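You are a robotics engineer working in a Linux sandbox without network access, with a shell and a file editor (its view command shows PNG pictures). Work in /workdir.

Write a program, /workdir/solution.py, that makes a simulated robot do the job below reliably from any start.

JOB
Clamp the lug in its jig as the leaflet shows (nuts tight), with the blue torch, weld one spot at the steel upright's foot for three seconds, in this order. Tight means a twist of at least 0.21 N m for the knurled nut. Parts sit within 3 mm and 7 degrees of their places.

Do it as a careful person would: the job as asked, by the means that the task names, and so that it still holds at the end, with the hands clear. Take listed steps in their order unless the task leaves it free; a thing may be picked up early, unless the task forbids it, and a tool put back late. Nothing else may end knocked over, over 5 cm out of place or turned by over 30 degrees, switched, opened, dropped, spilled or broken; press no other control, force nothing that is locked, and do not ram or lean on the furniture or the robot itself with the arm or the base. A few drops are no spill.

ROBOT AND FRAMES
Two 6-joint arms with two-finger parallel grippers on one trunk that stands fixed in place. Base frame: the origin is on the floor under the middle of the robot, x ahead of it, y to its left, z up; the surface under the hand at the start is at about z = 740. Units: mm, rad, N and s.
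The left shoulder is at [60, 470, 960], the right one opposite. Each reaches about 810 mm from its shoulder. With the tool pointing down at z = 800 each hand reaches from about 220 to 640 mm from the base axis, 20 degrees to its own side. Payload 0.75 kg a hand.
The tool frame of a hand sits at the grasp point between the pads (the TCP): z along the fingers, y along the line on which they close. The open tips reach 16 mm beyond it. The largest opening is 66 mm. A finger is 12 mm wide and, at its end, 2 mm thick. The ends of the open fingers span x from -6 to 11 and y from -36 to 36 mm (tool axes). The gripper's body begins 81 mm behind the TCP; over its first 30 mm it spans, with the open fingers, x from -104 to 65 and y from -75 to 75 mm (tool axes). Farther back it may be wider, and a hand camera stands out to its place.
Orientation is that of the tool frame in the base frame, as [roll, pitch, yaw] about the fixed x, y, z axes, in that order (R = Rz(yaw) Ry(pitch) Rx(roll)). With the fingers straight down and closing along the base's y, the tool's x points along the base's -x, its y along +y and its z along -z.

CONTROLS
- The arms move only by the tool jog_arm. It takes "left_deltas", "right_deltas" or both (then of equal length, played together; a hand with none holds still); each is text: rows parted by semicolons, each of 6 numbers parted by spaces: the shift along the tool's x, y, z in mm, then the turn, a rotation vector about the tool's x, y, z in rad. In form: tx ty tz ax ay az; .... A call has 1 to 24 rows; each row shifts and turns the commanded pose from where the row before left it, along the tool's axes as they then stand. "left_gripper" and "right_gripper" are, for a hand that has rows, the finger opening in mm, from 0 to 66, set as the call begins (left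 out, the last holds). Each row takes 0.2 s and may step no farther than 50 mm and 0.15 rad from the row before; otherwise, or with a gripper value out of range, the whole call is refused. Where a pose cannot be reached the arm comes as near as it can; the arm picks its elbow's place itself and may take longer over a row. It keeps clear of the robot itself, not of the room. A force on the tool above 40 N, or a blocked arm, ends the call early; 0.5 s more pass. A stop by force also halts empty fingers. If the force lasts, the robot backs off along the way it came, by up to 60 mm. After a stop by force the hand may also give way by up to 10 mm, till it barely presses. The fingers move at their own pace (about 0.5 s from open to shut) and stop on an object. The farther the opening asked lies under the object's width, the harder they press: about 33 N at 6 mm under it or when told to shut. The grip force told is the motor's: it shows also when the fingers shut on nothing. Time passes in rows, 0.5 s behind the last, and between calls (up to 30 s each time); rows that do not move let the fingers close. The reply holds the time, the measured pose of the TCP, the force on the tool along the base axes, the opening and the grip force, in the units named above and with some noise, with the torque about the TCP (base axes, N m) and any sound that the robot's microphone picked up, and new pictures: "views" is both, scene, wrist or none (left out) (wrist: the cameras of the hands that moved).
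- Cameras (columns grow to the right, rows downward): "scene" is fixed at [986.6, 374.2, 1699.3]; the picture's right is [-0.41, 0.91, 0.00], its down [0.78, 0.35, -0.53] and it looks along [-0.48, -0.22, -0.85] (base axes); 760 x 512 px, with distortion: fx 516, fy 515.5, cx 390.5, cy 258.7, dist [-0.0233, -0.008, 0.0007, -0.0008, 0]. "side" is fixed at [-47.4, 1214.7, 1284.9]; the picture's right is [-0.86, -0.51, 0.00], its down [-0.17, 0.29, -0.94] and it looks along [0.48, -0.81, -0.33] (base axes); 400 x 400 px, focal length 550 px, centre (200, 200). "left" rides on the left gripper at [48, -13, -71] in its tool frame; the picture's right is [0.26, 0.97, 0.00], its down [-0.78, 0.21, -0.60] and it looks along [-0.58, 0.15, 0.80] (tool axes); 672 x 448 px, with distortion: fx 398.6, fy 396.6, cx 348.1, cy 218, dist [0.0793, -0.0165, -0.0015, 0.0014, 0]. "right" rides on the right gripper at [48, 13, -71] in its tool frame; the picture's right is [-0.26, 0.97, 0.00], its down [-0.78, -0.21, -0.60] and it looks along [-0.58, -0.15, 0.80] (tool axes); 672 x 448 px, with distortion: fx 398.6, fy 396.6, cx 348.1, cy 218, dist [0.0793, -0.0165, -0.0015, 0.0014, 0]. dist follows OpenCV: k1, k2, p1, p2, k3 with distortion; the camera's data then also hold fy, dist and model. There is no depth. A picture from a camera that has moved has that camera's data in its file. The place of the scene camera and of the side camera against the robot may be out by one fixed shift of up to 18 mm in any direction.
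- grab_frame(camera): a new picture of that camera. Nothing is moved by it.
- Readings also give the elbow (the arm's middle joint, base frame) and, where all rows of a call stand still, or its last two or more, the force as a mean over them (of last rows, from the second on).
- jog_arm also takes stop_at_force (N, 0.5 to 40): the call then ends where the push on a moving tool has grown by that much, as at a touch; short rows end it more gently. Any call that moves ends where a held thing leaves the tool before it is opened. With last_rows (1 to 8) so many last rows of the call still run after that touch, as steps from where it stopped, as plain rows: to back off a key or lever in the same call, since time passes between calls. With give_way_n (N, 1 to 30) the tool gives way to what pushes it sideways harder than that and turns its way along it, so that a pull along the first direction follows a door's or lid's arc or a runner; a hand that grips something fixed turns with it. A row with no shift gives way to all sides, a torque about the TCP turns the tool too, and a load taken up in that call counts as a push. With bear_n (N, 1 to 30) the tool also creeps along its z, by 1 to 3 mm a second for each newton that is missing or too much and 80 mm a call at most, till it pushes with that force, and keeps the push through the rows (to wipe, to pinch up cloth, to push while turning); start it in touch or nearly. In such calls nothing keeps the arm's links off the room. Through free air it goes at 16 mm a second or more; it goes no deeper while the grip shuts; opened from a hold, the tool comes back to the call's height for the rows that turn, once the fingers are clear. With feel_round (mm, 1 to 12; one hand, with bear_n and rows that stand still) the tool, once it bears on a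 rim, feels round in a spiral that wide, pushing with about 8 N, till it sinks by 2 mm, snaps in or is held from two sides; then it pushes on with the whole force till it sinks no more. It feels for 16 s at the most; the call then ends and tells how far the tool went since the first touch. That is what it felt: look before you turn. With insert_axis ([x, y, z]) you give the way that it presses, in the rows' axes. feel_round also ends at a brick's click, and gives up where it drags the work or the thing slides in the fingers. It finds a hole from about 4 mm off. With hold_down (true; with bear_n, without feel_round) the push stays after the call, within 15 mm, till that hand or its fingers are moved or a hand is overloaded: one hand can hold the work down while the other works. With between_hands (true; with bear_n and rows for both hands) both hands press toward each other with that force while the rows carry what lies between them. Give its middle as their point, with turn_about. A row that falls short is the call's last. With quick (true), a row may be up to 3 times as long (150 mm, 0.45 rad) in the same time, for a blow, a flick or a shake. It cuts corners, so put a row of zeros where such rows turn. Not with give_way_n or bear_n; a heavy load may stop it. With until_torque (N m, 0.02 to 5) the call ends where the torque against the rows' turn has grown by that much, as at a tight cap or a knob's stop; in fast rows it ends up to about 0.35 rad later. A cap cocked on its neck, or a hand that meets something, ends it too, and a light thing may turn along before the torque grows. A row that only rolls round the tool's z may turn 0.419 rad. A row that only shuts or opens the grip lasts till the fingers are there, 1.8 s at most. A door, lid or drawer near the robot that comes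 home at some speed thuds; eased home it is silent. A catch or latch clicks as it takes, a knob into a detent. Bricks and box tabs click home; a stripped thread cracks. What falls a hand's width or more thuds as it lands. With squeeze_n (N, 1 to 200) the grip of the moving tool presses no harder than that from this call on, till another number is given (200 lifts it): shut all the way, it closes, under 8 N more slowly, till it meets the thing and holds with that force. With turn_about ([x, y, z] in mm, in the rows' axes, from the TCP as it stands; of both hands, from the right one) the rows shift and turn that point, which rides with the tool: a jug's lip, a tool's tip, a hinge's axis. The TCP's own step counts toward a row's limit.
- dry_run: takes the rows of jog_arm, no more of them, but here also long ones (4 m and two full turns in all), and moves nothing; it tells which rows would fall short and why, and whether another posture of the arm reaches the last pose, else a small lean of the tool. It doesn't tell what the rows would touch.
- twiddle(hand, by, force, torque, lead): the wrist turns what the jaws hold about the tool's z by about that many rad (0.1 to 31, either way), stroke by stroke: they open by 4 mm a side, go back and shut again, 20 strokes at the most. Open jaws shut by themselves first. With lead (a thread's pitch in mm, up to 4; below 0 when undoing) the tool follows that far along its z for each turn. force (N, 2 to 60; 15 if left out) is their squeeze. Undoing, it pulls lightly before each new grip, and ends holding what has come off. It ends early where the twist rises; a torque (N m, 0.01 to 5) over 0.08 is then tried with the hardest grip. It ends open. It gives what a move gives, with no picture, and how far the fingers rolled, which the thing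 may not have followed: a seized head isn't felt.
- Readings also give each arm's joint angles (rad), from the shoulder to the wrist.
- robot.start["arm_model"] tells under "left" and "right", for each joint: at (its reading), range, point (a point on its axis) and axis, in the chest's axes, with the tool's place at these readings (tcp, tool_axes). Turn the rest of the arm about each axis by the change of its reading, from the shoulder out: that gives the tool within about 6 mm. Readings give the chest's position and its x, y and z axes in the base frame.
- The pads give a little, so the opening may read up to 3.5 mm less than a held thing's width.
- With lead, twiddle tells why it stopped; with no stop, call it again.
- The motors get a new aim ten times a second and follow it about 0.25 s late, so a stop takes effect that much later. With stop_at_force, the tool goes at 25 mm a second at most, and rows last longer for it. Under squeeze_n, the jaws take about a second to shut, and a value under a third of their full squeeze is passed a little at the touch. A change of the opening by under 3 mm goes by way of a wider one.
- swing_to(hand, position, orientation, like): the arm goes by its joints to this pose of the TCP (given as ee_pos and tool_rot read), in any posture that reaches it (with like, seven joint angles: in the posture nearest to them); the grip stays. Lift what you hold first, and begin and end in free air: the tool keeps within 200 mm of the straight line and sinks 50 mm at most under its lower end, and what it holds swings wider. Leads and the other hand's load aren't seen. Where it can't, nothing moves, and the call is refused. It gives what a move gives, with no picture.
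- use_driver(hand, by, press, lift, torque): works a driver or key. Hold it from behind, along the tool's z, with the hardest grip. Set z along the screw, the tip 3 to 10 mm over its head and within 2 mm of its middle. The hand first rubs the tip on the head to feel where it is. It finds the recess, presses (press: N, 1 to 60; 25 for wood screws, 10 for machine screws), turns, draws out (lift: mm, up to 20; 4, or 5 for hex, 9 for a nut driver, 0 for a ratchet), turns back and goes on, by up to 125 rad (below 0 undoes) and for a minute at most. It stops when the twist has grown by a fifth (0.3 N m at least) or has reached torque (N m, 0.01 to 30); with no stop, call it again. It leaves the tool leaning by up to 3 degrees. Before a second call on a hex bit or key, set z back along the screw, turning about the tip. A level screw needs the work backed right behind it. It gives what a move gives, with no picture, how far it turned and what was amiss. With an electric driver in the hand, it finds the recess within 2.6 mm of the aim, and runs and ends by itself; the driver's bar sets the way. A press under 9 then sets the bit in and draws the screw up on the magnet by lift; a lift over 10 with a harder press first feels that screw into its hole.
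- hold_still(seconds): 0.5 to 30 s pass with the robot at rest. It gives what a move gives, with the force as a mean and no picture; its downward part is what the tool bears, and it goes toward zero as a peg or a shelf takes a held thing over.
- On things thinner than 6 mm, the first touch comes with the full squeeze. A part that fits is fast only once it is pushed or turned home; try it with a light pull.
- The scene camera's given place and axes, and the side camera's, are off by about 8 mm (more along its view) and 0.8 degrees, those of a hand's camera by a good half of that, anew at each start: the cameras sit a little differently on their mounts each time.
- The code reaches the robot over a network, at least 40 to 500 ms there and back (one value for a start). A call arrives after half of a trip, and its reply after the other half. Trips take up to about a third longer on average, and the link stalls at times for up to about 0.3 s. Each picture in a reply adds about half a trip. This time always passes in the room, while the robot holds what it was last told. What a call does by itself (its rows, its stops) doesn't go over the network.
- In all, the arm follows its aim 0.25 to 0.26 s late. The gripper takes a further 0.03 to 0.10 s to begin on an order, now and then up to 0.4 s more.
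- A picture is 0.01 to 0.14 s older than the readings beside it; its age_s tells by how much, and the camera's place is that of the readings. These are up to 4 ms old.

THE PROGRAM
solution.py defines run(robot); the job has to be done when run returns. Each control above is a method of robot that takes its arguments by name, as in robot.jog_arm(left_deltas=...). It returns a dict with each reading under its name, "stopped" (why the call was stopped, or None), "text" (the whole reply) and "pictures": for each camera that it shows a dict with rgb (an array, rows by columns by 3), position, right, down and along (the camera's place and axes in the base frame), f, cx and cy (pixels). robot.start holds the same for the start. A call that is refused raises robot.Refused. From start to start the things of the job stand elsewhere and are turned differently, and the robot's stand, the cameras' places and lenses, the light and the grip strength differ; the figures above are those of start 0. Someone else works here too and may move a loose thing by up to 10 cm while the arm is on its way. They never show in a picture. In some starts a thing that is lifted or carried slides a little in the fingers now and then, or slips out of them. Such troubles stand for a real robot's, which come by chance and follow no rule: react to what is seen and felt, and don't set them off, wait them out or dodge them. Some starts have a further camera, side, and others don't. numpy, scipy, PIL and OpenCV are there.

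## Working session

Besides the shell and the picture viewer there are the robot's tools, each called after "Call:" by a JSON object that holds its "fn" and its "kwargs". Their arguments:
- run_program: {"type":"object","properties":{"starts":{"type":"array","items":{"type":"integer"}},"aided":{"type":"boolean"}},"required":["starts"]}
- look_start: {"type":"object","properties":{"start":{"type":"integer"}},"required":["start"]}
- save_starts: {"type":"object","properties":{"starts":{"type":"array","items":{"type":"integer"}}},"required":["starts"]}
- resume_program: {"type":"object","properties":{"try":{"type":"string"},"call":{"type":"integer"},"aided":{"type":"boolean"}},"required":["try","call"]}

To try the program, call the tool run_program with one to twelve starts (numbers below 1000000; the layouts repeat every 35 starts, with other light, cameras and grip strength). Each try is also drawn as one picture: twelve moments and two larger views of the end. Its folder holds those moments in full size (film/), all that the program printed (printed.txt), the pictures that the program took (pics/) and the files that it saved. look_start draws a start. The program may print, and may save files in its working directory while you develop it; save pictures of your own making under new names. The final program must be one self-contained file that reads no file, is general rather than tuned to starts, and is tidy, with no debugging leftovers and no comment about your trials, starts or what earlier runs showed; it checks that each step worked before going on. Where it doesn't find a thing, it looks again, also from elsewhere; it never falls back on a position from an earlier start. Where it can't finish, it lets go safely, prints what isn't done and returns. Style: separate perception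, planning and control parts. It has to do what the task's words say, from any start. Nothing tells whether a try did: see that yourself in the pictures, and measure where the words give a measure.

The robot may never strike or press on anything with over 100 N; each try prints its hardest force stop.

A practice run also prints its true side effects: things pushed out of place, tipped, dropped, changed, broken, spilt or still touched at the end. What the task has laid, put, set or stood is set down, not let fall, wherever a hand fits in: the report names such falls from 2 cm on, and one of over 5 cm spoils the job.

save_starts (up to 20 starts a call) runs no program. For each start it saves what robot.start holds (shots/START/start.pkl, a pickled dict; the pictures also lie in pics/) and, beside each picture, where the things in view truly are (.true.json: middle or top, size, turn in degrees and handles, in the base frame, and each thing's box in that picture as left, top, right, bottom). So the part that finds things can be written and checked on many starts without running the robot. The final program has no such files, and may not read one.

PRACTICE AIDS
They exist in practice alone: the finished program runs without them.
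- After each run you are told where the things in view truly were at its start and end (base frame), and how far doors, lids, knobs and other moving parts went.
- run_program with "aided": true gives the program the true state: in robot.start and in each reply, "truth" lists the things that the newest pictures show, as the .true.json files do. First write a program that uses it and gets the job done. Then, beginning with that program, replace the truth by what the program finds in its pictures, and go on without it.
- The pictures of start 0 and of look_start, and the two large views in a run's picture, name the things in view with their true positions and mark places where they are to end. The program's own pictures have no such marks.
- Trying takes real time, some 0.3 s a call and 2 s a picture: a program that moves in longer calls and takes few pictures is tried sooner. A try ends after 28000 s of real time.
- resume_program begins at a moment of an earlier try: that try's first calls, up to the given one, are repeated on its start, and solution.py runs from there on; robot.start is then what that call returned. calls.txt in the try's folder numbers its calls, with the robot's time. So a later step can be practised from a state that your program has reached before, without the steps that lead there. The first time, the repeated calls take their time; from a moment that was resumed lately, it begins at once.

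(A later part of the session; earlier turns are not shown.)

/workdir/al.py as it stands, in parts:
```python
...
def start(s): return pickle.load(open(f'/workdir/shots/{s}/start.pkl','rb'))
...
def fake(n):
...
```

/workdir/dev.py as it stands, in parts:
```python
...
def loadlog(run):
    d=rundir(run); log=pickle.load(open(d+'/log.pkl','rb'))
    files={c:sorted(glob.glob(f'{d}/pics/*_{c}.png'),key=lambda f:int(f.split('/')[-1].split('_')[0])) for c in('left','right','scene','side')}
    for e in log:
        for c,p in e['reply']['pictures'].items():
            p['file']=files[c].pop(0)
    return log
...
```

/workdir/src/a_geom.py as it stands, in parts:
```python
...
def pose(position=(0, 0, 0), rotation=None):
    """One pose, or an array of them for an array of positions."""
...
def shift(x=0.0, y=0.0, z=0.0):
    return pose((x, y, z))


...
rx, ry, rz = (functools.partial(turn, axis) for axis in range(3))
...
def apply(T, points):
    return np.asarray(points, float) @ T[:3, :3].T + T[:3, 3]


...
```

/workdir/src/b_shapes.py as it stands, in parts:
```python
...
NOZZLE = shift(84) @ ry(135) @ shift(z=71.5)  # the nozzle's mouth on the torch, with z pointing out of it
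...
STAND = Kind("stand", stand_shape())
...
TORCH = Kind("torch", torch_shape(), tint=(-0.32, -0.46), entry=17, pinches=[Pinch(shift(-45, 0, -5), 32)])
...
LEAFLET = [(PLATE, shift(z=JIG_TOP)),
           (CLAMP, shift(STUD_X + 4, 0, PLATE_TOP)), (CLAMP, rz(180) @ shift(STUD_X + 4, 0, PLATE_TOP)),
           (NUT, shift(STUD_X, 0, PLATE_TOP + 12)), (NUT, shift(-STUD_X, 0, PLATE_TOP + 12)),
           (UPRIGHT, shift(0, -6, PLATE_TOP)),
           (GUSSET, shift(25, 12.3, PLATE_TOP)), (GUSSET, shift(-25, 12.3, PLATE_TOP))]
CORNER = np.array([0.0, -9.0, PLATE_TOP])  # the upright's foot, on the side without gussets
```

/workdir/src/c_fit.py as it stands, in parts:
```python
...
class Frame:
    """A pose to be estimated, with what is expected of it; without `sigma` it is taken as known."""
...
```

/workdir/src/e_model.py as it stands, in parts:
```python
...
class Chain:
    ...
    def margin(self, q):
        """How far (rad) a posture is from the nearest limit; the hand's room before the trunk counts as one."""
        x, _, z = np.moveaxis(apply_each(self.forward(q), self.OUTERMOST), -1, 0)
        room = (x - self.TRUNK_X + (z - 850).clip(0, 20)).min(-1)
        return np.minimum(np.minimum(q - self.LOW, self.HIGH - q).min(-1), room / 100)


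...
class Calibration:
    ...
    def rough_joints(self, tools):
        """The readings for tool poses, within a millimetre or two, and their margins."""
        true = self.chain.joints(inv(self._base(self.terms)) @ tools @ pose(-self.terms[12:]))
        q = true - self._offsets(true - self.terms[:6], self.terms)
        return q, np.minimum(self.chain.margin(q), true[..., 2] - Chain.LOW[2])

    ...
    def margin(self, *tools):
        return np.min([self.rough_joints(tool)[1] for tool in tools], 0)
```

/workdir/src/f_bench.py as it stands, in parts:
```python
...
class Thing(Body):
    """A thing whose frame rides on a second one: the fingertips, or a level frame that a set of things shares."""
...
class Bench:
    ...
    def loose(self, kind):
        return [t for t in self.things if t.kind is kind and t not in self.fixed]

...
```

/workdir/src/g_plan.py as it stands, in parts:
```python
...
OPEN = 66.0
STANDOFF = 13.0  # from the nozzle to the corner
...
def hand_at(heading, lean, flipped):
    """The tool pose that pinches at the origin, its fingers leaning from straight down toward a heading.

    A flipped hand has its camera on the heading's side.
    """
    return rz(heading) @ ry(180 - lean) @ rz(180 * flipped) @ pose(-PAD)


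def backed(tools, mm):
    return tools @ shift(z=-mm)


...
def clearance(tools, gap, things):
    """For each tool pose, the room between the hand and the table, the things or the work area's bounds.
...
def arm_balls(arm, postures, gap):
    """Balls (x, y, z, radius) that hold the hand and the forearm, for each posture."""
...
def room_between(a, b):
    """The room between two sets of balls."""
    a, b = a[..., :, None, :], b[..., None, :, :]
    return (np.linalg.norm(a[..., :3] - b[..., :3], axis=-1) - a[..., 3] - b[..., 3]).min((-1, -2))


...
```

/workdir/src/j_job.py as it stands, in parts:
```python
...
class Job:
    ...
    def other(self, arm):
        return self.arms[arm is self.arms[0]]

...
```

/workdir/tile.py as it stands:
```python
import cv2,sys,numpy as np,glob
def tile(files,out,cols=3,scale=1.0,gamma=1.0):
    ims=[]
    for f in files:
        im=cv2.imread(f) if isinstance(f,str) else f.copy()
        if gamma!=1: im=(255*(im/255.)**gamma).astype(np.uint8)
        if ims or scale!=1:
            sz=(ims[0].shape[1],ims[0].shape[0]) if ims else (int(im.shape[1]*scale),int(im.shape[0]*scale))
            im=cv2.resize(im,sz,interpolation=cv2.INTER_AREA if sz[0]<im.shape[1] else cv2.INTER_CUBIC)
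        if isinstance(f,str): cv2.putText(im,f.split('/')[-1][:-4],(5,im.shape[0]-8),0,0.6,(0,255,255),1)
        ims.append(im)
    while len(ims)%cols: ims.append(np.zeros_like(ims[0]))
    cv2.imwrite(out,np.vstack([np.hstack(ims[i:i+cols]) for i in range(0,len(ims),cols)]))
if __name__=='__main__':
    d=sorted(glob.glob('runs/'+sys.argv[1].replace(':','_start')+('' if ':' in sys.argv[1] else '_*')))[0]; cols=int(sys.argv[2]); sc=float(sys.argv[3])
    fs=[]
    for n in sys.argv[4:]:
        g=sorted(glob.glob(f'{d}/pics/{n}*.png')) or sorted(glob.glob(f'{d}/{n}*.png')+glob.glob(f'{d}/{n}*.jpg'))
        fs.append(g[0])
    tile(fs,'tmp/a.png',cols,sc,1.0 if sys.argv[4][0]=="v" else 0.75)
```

View /workdir/tmp/a.png

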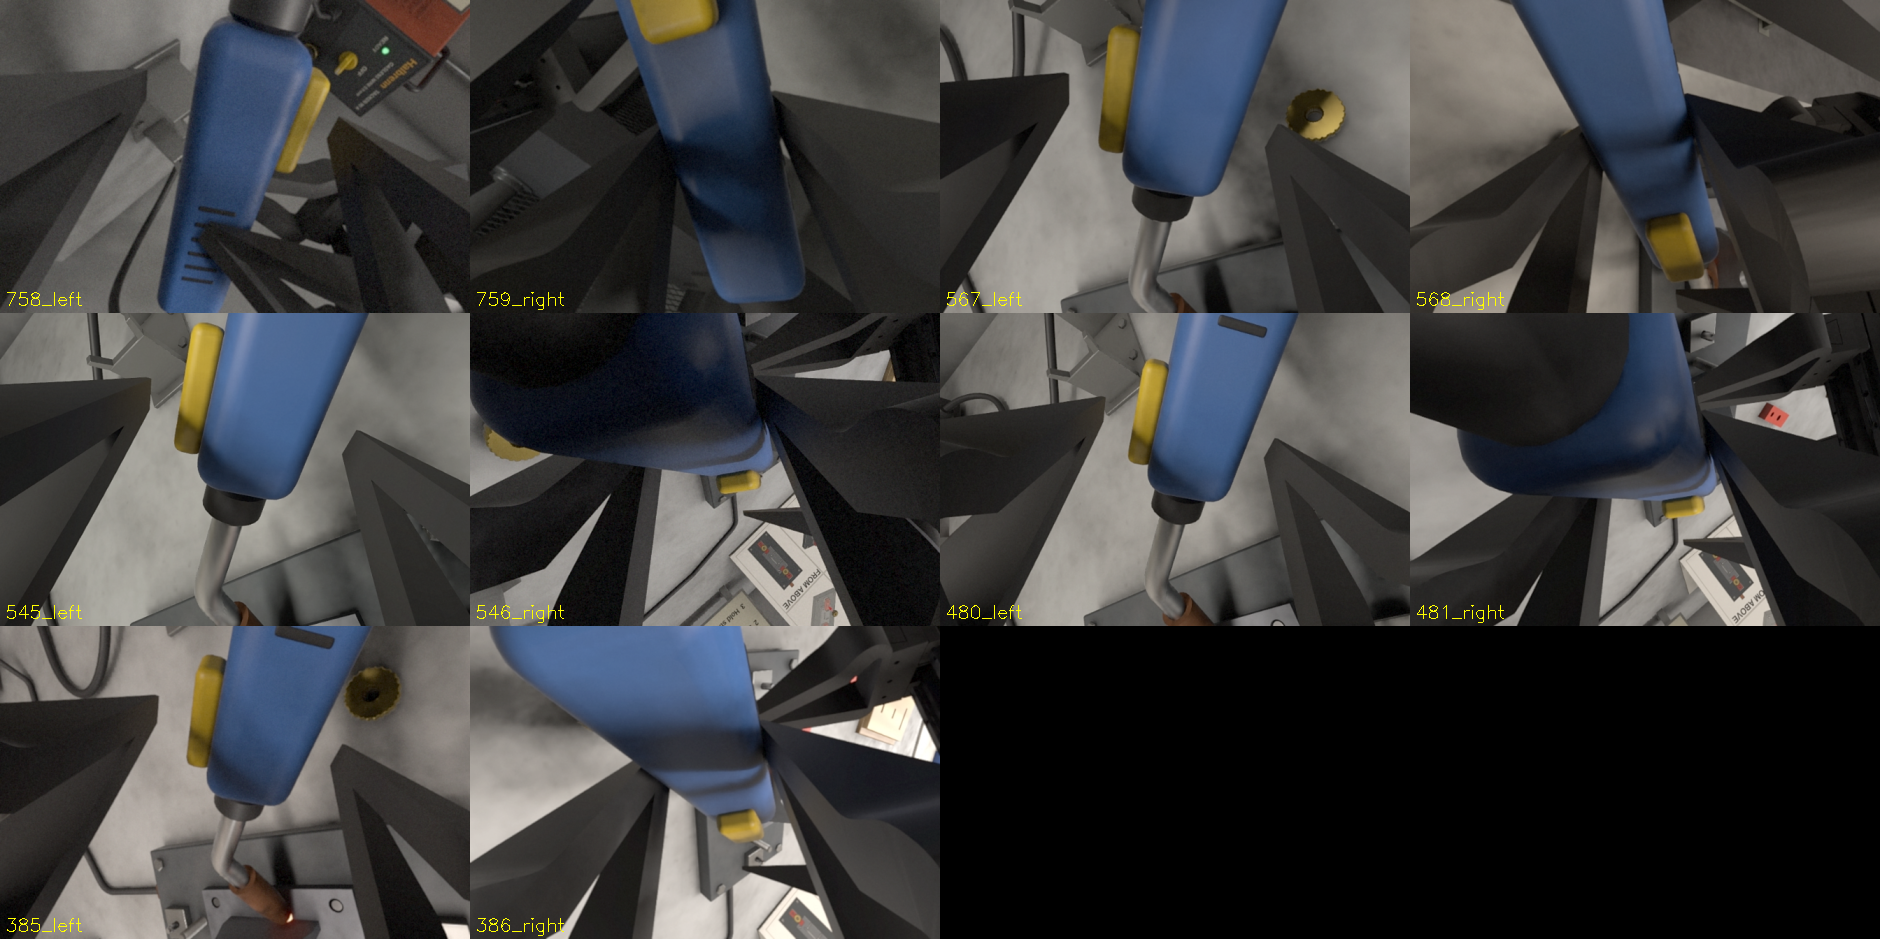

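```bash
cd /workdir; cat > tmp/w.py <<'E'
from al import *
for n in (34,15,2,0,3,14,19):
    b,P,J=fake(n); torch,=b.loose(TORCH)
    b.things=[b.jig]+[Thing(k,Frame(s)) for k,s in LEAFLET]+b.loose(STAND)
    pinch,=TORCH.pinches; other,holder=P.arms
    hl=[(l,f) for l in (0,15,30,45) for f in (0,1) if not (f and l>30)]
    holds=np.array([pinch.frame@hand_at(0,l,f) for l,f in hl])
    sl=[(h,c,f) for h in (-130,-115,-100,-85,-70) for c in (0,12) for f in (0,1)]
    squeezes=np.array([shift(4,0,1)@rx(c)@rz(h)@rx(90)@hand_at(0,90,f) for h,c,f in sl]); cs=np.array([s[1] for s in sl])
    print(n,J)
    for pitch in (0,15,30):
      for yaw in range(20,91,10):
        row=''
        for roll in range(-10,51,10):
            place=pose(CORNER)@rz(yaw)@ry(pitch)@rx(roll)@pose(-apply(NOZZLE,(0,0,STANDOFF)))
            reach=np.minimum(holder.calibration.margin(place@holds,torch.place@holds)[:,None],other.calibration.margin(place@squeezes,backed(place@squeezes,70)))
            balls=[arm_balls(arm,arm.calibration.rough_joints(place@g)[0],gap) for arm,g,gap in ((holder,holds,32),(other,squeezes,OPEN))]
            room=np.minimum(room_between(balls[0][:,None],balls[1][None])/14,clearance(place@squeezes,OPEN,b.things)/25)
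            ease=np.minimum(reach/0.25,room).clip(0,0.99)
            row+=' %d%d'%(10*ease[:,cs==0].max(),10*ease.max())
        if row.strip(' 0'): print('  p%2d y%2d'%(pitch,yaw),row.replace('0','.'))
E
python3 - < tmp/w.py
```

```text
34 [445.  20. 740.]
  p 0 y20  .. .. .. .5 35 58 77
  p 0 y30  .. .. .. .2 .3 .8 79
  p 0 y40  .. .. .. .. .3 29 99
  p 0 y50  .. .. .. .. 18 99 99
  p 0 y60  .. .. .. .5 18 79 99
  p 0 y70  .. .. .2 19 99 88 57
  p 0 y80  .. .. .5 55 44 47 66
  p 0 y90  .. .. .5 37 56 44 15
  p15 y20  .. .. .1 .8 49 99 99
  p15 y30  .. .. .. .2 .8 89 99
  p15 y40  .. .. .. .. 27 79 89
  p15 y50  .. .. .. .4 24 79 99
  p15 y60  .. .. .. .9 99 99 99
  p15 y70  .. .. .. 19 99 99 79
  p15 y80  .. .. .4 49 99 99 99
  p15 y90  .. .. 38 69 89 77 55
  p30 y20  .. .. .. .9 69 99 99
  p30 y30  .. .. .. .2 .9 99 99
  p30 y40  .. .. .. .. 19 69 99
  p30 y50  .. .. .. 44 44 49 89
  p30 y60  .. .. .. 33 44 58 69
  p30 y70  .. .. .6 69 99 79 99
  p30 y80  .. .. .5 89 99 99 99
  p30 y90  .. .. 28 89 99 33 ..
15 [445. -30. 740.]
  p 0 y20  .. .. .. .4 34 49 88
  p 0 y30  .. .. .. .2 .4 .9 99
  p 0 y40  .. .. .. .2 49 59 88
  p 0 y50  .. .. .. .. .7 58 66
  p 0 y60  .. .. .. .8 77 55 33
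  p 0 y70  .. .. .3 22 .1 .3 11
  p 0 y80  .. .. .1 .3 11 .. ..
  p15 y20  .. .. .1 .8 49 99 99
  p15 y30  .. .. .. .4 48 79 99
  p15 y40  .. .. .. .. 17 79 99
  p15 y50  .. .. .. .6 69 89 88
  p15 y60  .. .. .. .9 99 69 77
  p15 y70  .. .. .. 18 88 66 33
  p15 y80  .. .. 15 45 44 .. .4
  p15 y90  .. .. .. .4 36 44 22
  p30 y20  .. .. .. .9 69 99 99
  p30 y30  .. .. .. .2 .9 99 99
  p30 y40  .. .. .. 44 49 89 99
  p30 y50  .. .. .. 44 44 49 99
  p30 y60  .. .. .1 35 77 59 99
  p30 y70  .. .. .6 89 99 99 79
  p30 y80  .. .. .5 69 77 44 .8
  p30 y90  .. .. 18 69 89 99 66
2 [445. -80. 740.]
  p 0 y20  .. .. .. .3 .6 49 88
  p 0 y30  .. .. .. .1 .6 66 44
  p 0 y40  .. .. .. .. .6 55 ..
  p 0 y50  .. .. .. .3 33 .. ..
  p 0 y60  .. .. .1 .. .. .. ..
  p15 y20  .. .. .1 .8 49 99 99
  p15 y30  .. .. .1 .6 29 77 66
  p15 y40  .. .. .. .1 19 77 11
  p15 y50  .. .. .2 38 66 44 ..
  p15 y60  .. .. .. .3 44 11 ..
  p15 y70  .. .. .2 .. .. .. ..
  p15 y80  .. .. .. .1 .. .. ..
  p30 y20  .. .. .. .9 89 99 88
  p30 y30  .. .. .. .4 19 99 66
  p30 y40  .. .. .. 44 49 77 66
  p30 y50  .. .. .. 44 66 37 55
  p30 y60  .. .. .9 89 88 26 44
  p30 y70  .. .. .5 22 .. .3 22
  p30 y80  .. .. .4 26 34 .. ..
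0 [495.  20. 740.]
  p 0 y20  .. .. .3 .5 37 79 88
  p 0 y30  .. .. .. .5 33 19 99
  p 0 y40  .. .. .. .. 44 79 99
  p 0 y50  .. .. .. .9 99 99 99
  p 0 y60  .. .. .8 68 66 48 66
  p 0 y70  .. .1 .1 .8 66 35 44
  p 0 y80  .. .2 .3 14 34 33 11
  p 0 y90  .. .. .3 12 .. .. ..
  p15 y20  .. .. .5 29 69 99 99
  p15 y30  .. .. .1 .6 29 99 99
  p15 y40  .. .. .. .. 77 79 99
  p15 y50  .. .. .. 77 77 79 99
  p15 y60  .. .. 12 79 99 99 77
  p15 y70  .. .5 49 99 88 59 77
  p15 y80  .. .1 .3 19 99 77 34
  p15 y90  .. .1 .4 25 33 .. ..
  p30 y20  .. .. .4 29 99 99 99
  p30 y30  .. .. .. .7 59 99 99
  p30 y40  .. .. .. .. .9 99 99
  p30 y50  .. .. .. 44 47 59 99
  p30 y60  .. 11 55 55 44 49 99
  p30 y70  .. 55 77 78 88 69 99
  p30 y80  .6 49 89 99 99 22 ..
  p30 y90  .. .3 .6 .. .. .. ..
3 [495. -30. 740.]
  p 0 y20  .. .. .4 .3 18 79 99
  p 0 y30  .. .. .. .1 26 49 99
  p 0 y40  .. .. .. .4 49 77 44
  p 0 y50  .. .. .2 .6 55 22 ..
  p 0 y60  .. .. .. .5 33 11 ..
  p15 y20  .. .. .5 39 99 99 99
  p15 y30  .. .. .1 .6 29 99 99
  p15 y40  .. .. .. 44 79 78 77
  p15 y50  .. .. .. 77 59 88 44
  p15 y60  .. .. .9 77 55 13 22
  p15 y70  .. .. .1 .6 55 11 ..
  p15 y80  .. .. .1 .. .. .. ..
  p15 y90  .. .. .. .1 .. .. ..
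  p30 y20  .. .. .4 29 99 99 99
  p30 y30  .. .. .. .8 69 99 99
  p30 y40  .. .. .. 44 39 99 99
  p30 y50  .. 11 44 44 45 49 88
  p30 y60  .. 11 77 77 45 49 66
  p30 y70  .3 26 59 89 88 27 55
  p30 y80  .. .. .4 .3 22 23 22
  p30 y90  .. .. .4 16 .. .. ..
14 [545.  20. 740.]
  p 0 y20  .. .. .4 .9 59 79 99
  p 0 y30  .. .. .. .1 16 59 99
  p 0 y40  .. .. .. .3 49 79 88
  p 0 y50  .. .. .. .7 78 66 22
  p 0 y60  .. .. .6 44 15 44 ..
  p 0 y70  .. .. .1 .3 12 .. ..
  p 0 y80  .. .. .. .2 .. .. ..
  p15 y20  .. .. .6 39 99 99 99
  p15 y30  .. .. .2 .9 59 99 99
  p15 y40  .. .. .. .5 69 89 99
  p15 y50  .. .. .. 77 79 68 77
  p15 y60  .. .. 44 48 88 66 33
  p15 y70  .. .4 37 55 22 13 11
  p15 y80  .. .. .3 15 33 .1 ..
  p30 y20  .. .. .8 69 99 99 99
  p30 y30  .. .. .1 .9 99 99 99
  p30 y40  .. .. .. .5 29 99 99
  p30 y50  .. .. .. 44 49 89 99
  p30 y60  .. 55 66 33 33 29 88
  p30 y70  .. 22 35 47 77 .. ..
  p30 y80  .2 .6 48 .. .. .. ..
19 [545. -80. 740.]
  p 0 y20  .. .1 .4 .8 66 33 ..
  p 0 y30  .. .. .2 .1 11 .. ..
  p15 y20  .. .1 .3 .7 57 66 ..
  p15 y30  .. .. .3 .7 55 .. ..
  p15 y40  .. .. .. .2 11 .. ..
  p15 y50  .. .. .1 .. .. .. ..
  p30 y20  .. .. .6 49 99 .. ..
  p30 y30  .. .. .1 .6 55 .. ..
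  p30 y40  .. .. .. 46 44 .. ..
```

```bash
cd /workdir; W=150 ./pr 021:4 280 356 | grep -v "choose\|watch left" | head -70; python3 - <<'E'
from al import *
L=loadlog('021:4')
for e in L:
    if 318<=e['n']<=346 and 'right_force' in e['reply']: r=e['reply']; print(e['n'],e['name'],r['right_joint angles'],r['right_force'],r['right_moment'])
print(start(0)['arm_model']['right']['range'])
E
```

```text
282 watch right moved [-0.46 -0.23 -0.67 -0.13 0.06 0.07] [0.82 188, 0.57 479, 0.27 221] F [2.1 -0.9 -1.3]
282 torch [-93.23 -129.3 129.23 41.91 40.06 23.36] slip [4.16 0.05 5.22 -0.34 9.53 -0.61] TRUE [-117. -119. 118.] -123.0 69
282 watch right moved [-0.62 -0.96 0.5 -0.15 0.2 0.14] [0.85 161, 0.73 403, 0.52 147] F [2.1 -0.9 -1.3]
282 torch [-98.23 -123.78 124.37 37.71 57.88 29.64] slip [2.55 -0.03 -0.45 0.11 -0.02 -0.27] TRUE [-117. -119. 118.] -123.0 69
282 nozzle [-83.66 -11.71 -2.77]
285 watch right moved [-0.57 -1.31 0.28 -0.13 0.19 0.11] [0.00 0, 0.19 40, 0.19 40] F [4.1 -4.2 -1.6]
285 torch [-89.34 -118.97 118.62 41.73 42.93 23.42] slip [4.44 -0.09 2.07 0.09 12.59 0.03] TRUE [-111. -110. 110.] -127.0 67
285 watch right moved [-0.23 -1.98 2.33 -0.12 0.4 0.13] [0.82 119, 0.66 222, 0.34 69] F [4.1 -4.2 -1.6]
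285 torch [-94.41 -114.68 117.12 41.47 53.67 27.69] slip [1.29 0.17 0.88 -0.59 -0.23 0.33] TRUE [-111. -110. 110.] -127.0 67
285 nozzle [-68.11 0.19 -4.48]
288 TROUBLE a pose is out of the right arms reach
== checkpoint trouble call 288 t=629
295 watch right moved [-0.01 0.16 0.77 0.05 0.02 0.] [0.78 4, 0.43 48, 0.39 43] F [-5.8 1.7 -1.3]
295 torch [19.42 -280.55 128.49 5.71 -6.07 90.32] slip [0.6 -0.04 0.79 -0.16 -7.07 -0.23] TRUE [21. -286. 102.] -88.0 4
295 watch right moved [0.12 0.02 0.87 0.03 0.02 0.] [0.71 25, 0.58 101, 0.54 76] F [-5.8 1.7 -1.3]
295 torch [18.05 -282.57 117.71 -1.7 1.44 91.27] slip [2.96 0.09 -1.03 -0.17 -0.08 0.1] TRUE [21. -286. 102.] -88.0 4
297 watch right moved [0.03 -0.04 1.53 0.08 0.14 0.13] [0.53 250, 0.56 341, 0.64 90] F [0.3 0. -1.5]
297 torch [19.87 -278.96 94.67 0.74 -0.43 89.57] slip [-4.04 -0.2 0.92 0.24 -0.74 0.07] TRUE [22. -284. 74.] -89.0 2
299 watch right moved [0.14 0.99 1.35 -0.08 0.84 -0.12] [0.45 299, 0.47 385, 0.55 86] F [-5.4 0.7 -1.8]
299 torch [20.99 -280.33 83.61 1.04 0.33 89.45] slip [-0.06 -0.04 0.11 -0.04 -0.02 0.24] TRUE [23. -287. 63.] -89.0 2
299 SINK [1.66 0.32 6.83 0.24 0.83 -0.46] pressed 0.0 0 q1 1.019
301 watch right moved [-0.26 1.37 1.81 -0.15 0.09 0.28] [0.54 105, 0.55 155, 0.58 49] F [-3.3 0.8 -1.4]
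301 torch [18.89 -282.31 84.81 4.11 -3.9 89.96] slip [1.05 -0. -0.65 0.18 -5.29 -0.3] TRUE [22. -288. 60.] -89.0 3
301 SINK [-0.44 -1.66 8.02 4.89 0.08 0.11] pressed 0.0 0 q1 1.020
303 watch right moved [-3.37 -2.45 -1.82 -0.03 -0.07 -0.15] [0.59 57, 0.62 111, 0.64 53] F [-7.8 1.1 1.7]
303 torch [15.88 -284.61 76.24 2.99 -2.65 89.43] slip [-0.19 0.01 -0.11 0.13 2.76 -0.25] TRUE [21. -286. 57.] -89.0 2
303 SINK [-3.45 -3.96 -0.55 3.39 0.17 -0.46] pressed 0.0 0 q1 1.040
305 watch right moved [-0.06 0.18 1.37 -0.31 0.12 -0.02] [0.63 170, 0.56 310, 0.46 140] F [4.7 -1.2 -7.6]
305 torch [21.62 -277.66 95.69 -0.41 1.82 89.89] slip [1.83 0.23 1.1 -0.33 4.72 0.27] TRUE [24. -282. 80.] -89.0 2
305 watch right moved [-0.22 -0.11 1.41 -0.3 0.09 -0.22] [0.66 137, 0.62 196, 0.54 58] F [4.7 -1.2 -7.6]
305 torch [21.38 -276.83 95.98 1.3 -0.63 89.83] slip [0.55 0.16 1.26 0.13 -3.46 -0.48] TRUE [24. -282. 80.] -89.0 2
307 watch right moved [-0.22 0.01 1.36 0.06 0.01 0.18] [0.53 230, 0.55 326, 0.60 96] F [7.2 -1.6 -7.5]
307 torch [20.08 -279.85 94.49 0.38 0.73 89.89] slip [-4.52 -0.3 -0.85 0.08 0.65 0.49] TRUE [23. -287. 74.] -89.0 3
309 watch right moved [0.2 0.55 1.32 -0.11 0.2 -0.09] [0.43 292, 0.46 376, 0.58 84] F [-5.4 0.4 -0.7]
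309 torch [20.19 -280.9 83.41 0.4 0.31 89.59] slip [0. -0.18 -0.1 0.11 -0.06 0.18] TRUE [22. -288. 63.] -89.0 3
309 SINK [0.86 -0.25 6.63 -0.15 0.41 -0.33] pressed 0.0 0 q1 1.019
311 watch right moved [-0.44 1.3 1.76 -0.09 0.01 0.34] [0.52 109, 0.55 159, 0.60 50] F [-6.4 2.4 -0.8]
311 torch [19.18 -282.04 83.76 3.91 -4.22 90.02] slip [1.02 -0.03 -1.29 0.21 -4.83 -0.53] TRUE [22. -288. 59.] -89.0 2
311 SINK [-0.15 -1.39 6.98 4.97 -0.25 0.16] pressed 0.0 0 q1 1.032
313 watch right moved [0.82 3.16 -1.1 -0.08 -0.01 0.25] [0.51 94, 0.54 150, 0.59 56] F [-8.8 2.2 1.7]
313 torch [19.78 -281.57 78.88 3.61 -3.83 90.03] slip [0.45 0.01 -2.51 0.05 1.45 -0.] TRUE [22. -287. 57.] -89.0 2
313 SINK [0.45 -0.92 2.09 4.53 -0.18 0.17] pressed 0.0 0 q1 1.046
315 watch right moved [0.21 2.69 0.03 -0.08 -0.04 0.27] [0.47 101, 0.50 157, 0.56 55] F [-10.2 0.7 7.]
315 torch [19.22 -282.15 80.12 3.94 -3.99 90.14] slip [0.54 0. 0.14 0.12 0.61 -0.08] TRUE [21. -286. 58.] -89.0 1
315 SINK [-0.11 -1.5 3.34 4.84 -0.08 0.28] pressed 0.0 0 q1 1.056
317 watch right moved [0.07 2.7 0.14 -0.05 -0.12 0.31] [0.49 99, 0.52 155, 0.56 55] F [-9.5 -1.4 12.1]
317 torch [19.86 -282.38 81.62 4.49 -4.87 89.84] slip [0.24 0.02 -0.18 0.02 0.11 0.25] TRUE [22. -286. 60.] -90.0 1
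317 SINK [0.53 -1.72 4.84 5.76 -0.29 0.01] pressed 0.0 0 q1 1.061
319 watch right moved [0.36 2.69 0.54 0.17 -0.24 -0.17] [0.54 101, 0.55 156, 0.57 55] F [-15.4 -0.8 15.7]
319 torch [20.93 -281.71 85.74 6.69 -6.5 89.08] slip [-1.09 0.03 0.56 0.05 -0.43 0.07] TRUE [23. -286. 62.] -90.0 1
319 SINK [1.6 -1.05 8.95 8.21 0.08 -0.66] pressed 0.0 0 q1 1.077
321 watch right moved [0.06 2.73 0.93 0.02 -0.04 -0.02] [0.51 100, 0.51 156, 0.52 55] F [-20.5 -2.3 22.4]
321 torch [20.51 -282.24 88.4 8.62 -7.12 89.23] slip [-0.37 0.04 -0.16 -0.08 -0.42 0.4] TRUE [22. -285. 64.] -90.0 3
321 watch right moved [0.05 2.73 0.92 0.01 -0.04 -0.] [0.49 90, 0.50 147, 0.53 56] F [-20.5 -2.3 22.4]
321 torch [16.23 -281.57 83.41 6.74 -4.87 91.54] slip [0.79 -0. 0.39 -0.11 0.86 0.29] TRUE [22. -285. 64.] -90.0 3
321 SINK [-3.1 -0.92 6.63 7.16 1.13 1.76] pressed 0.0 0 q1 1.090
323 watch right moved [0.27 2.71 0.28 -0. -0.01 0.04] [0.52 93, 0.54 149, 0.59 55] F [-22.1 -5.2 29.7]
323 torch [16.45 -281.59 86.67 7.76 -7.12 91.41] slip [-1.11 0.03 -0.21 0.16 -0.91 -0.21] TRUE [23. -285. 66.] -90.0 4
323 SINK [-2.88 -0.94 9.89 9.23 0.35 1.71] pressed 0.0 0 q1 1.097
324 STOP right stopped in row 5 (right hand): the force on the tool passed its limit at 40 N (the readings are from after the stop); the commanded pos
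326 watch right moved [0.33 2.32 0.74 0.14 -0.16 -0.02] [0.49 92, 0.54 147, 0.62 55] F [1.7 -1.6 -3.9]
326 torch [15.1 -282.64 87.85 7.19 -8.29 92.07] slip [1.17 -0.02 -0.71 -0.12 0.43 0.21] TRUE [22. -285. 68.] -89.0 4
326 SINK [-4.24 -1.99 11.07 9.6 -0.76 2.39] pressed 0.0 0 q1 1.100
328 watch right moved [0.05 2.18 0.87 -0.07 -0.02 0.22] [0.46 99, 0.48 156, 0.51 57] F [-16.2 -1.2 14.1]
328 torch [13.64 -281.96 91. 7.35 -11.46 92.83] slip [0.95 -0.01 0.07 -0.11 0.29 0.39] TRUE [22. -283. 73.] -89.0 8
328 watch right moved [0.05 2.17 0.98 -0.02 -0.11 0.11] [0.47 100, 0.49 157, 0.53 56] F [-16.2 -1.2 14.1]
328 torch [16.91 -282.47 94.29 8.88 -12.44 91.] slip [-0.05 -0.01 -0.02 0.01 -0.04 0.] TRUE [22. -283. 73.] -89.0 8
328 SINK [-2.42 -1.82 17.5 13.32 -2.32 1.54] pressed 0.0 0 q1 1.117
329 STOP right stopped in row 13 (right hand): the force on the tool passed its limit at 40 N (the readings are from after the stop); the commanded po
331 watch right moved [0.16 1.99 2.11 0.13 -0.14 -0.06] [0.35 126, 0.38 183, 0.46 57] F [1.6 -1.5 -2.9]
318 jog_arm [-0.215, 0.878, 0.0, 1.539, 1.283, 1.496, -2.464] [-15.4, -0.8, 15.7] [-0.81, 0.54, -0.45]
320 jog_arm [-0.218, 0.892, 0.0, 1.529, 1.293, 1.517, -2.466] [-20.5, -2.3, 22.4] [-1.04, 0.2, -0.91]
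322 jog_arm [-0.22, 0.899, 0.0, 1.527, 1.307, 1.531, -2.482] [-22.1, -5.2, 29.7] [-1.3, 1.22, -0.56]
324 jog_arm [-0.222, 0.902, 0.0, 1.527, 1.311, 1.545, -2.508] [-3.0, 0.6, 1.5] [-0.15, 0.09, -0.08]
325 swing_to [-0.22, 0.902, 0.0, 1.527, 1.312, 1.543, -2.506] [1.7, -1.6, -3.9] [-0.2, 0.1, 0.0]
327 jog_arm [-0.223, 0.918, 0.0, 1.52, 1.34, 1.576, -2.562] [-16.2, -1.2, 14.1] [-0.84, 0.56, -0.54]
329 jog_arm [-0.227, 0.944, 0.0, 1.503, 1.365, 1.63, -2.592] [-4.3, 0.3, 1.6] [-0.28, 0.01, -0.16]
330 swing_to [-0.227, 0.944, 0.0, 1.503, 1.365, 1.63, -2.592] [1.6, -1.5, -2.9] [-0.33, 0.11, -0.19]
332 jog_arm [-0.227, 0.997, 0.0, 1.468, 1.415, 1.716, -2.562] [-16.2, -0.9, 19.0] [-1.23, 0.8, -0.54]
333 jog_arm [-0.227, 1.005, 0.0, 1.457, 1.417, 1.73, -2.562] [-21.9, 0.1, 29.9] [-1.61, 1.19, -0.84]
335 jog_arm [-0.229, 1.096, 0.0, 1.396, 1.522, 1.88, -2.519] [-22.5, -1.9, 25.1] [-1.5, 0.35, -0.93]
336 jog_arm [-0.229, 1.103, 0.0, 1.384, 1.517, 1.895, -2.52] [-4.5, -0.4, 2.2] [-0.63, -0.02, -0.39]
337 swing_to [-0.229, 1.103, 0.0, 1.386, 1.517, 1.894, -2.52] [-0.6, -1.4, -2.7] [-0.58, 0.15, -0.38]
339 jog_arm [-0.227, 1.1, 0.0, 1.368, 1.477, 1.895, -2.555] [-3.4, 0.0, 2.2] [-0.47, 0.02, -0.25]
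340 swing_to [-0.227, 1.1, 0.0, 1.368, 1.478, 1.895, -2.555] [-0.4, -1.6, -2.1] [-0.52, 0.11, -0.27]
342 jog_arm [-0.229, 1.1, 0.0, 1.342, 1.438, 1.888, -2.51] [-0.3, -0.2, 0.8] [-0.6, -0.05, -0.29]
343 swing_to [-0.229, 1.1, 0.0, 1.342, 1.438, 1.888, -2.51] [0.1, -0.8, -2.2] [-0.56, 0.15, -0.33]
345 jog_arm [-0.227, 1.084, 0.0, 1.33, 1.386, 1.862, -2.484] [0.2, -0.3, 2.5] [-0.57, -0.12, -0.26]
346 swing_to [-0.227, 1.084, 0.0, 1.33, 1.386, 1.862, -2.484] [3.0, -1.7, -3.4] [-0.53, 0.05, -0.28]
[[-3.05433, 3.05433], [-1.81514, 1.22173], [0.0, 0.0], [0.03491, 3.10669], [-3.05433, 3.05433], [-1.8326, 2.19911], [-3.05433, 3.05433]]
```

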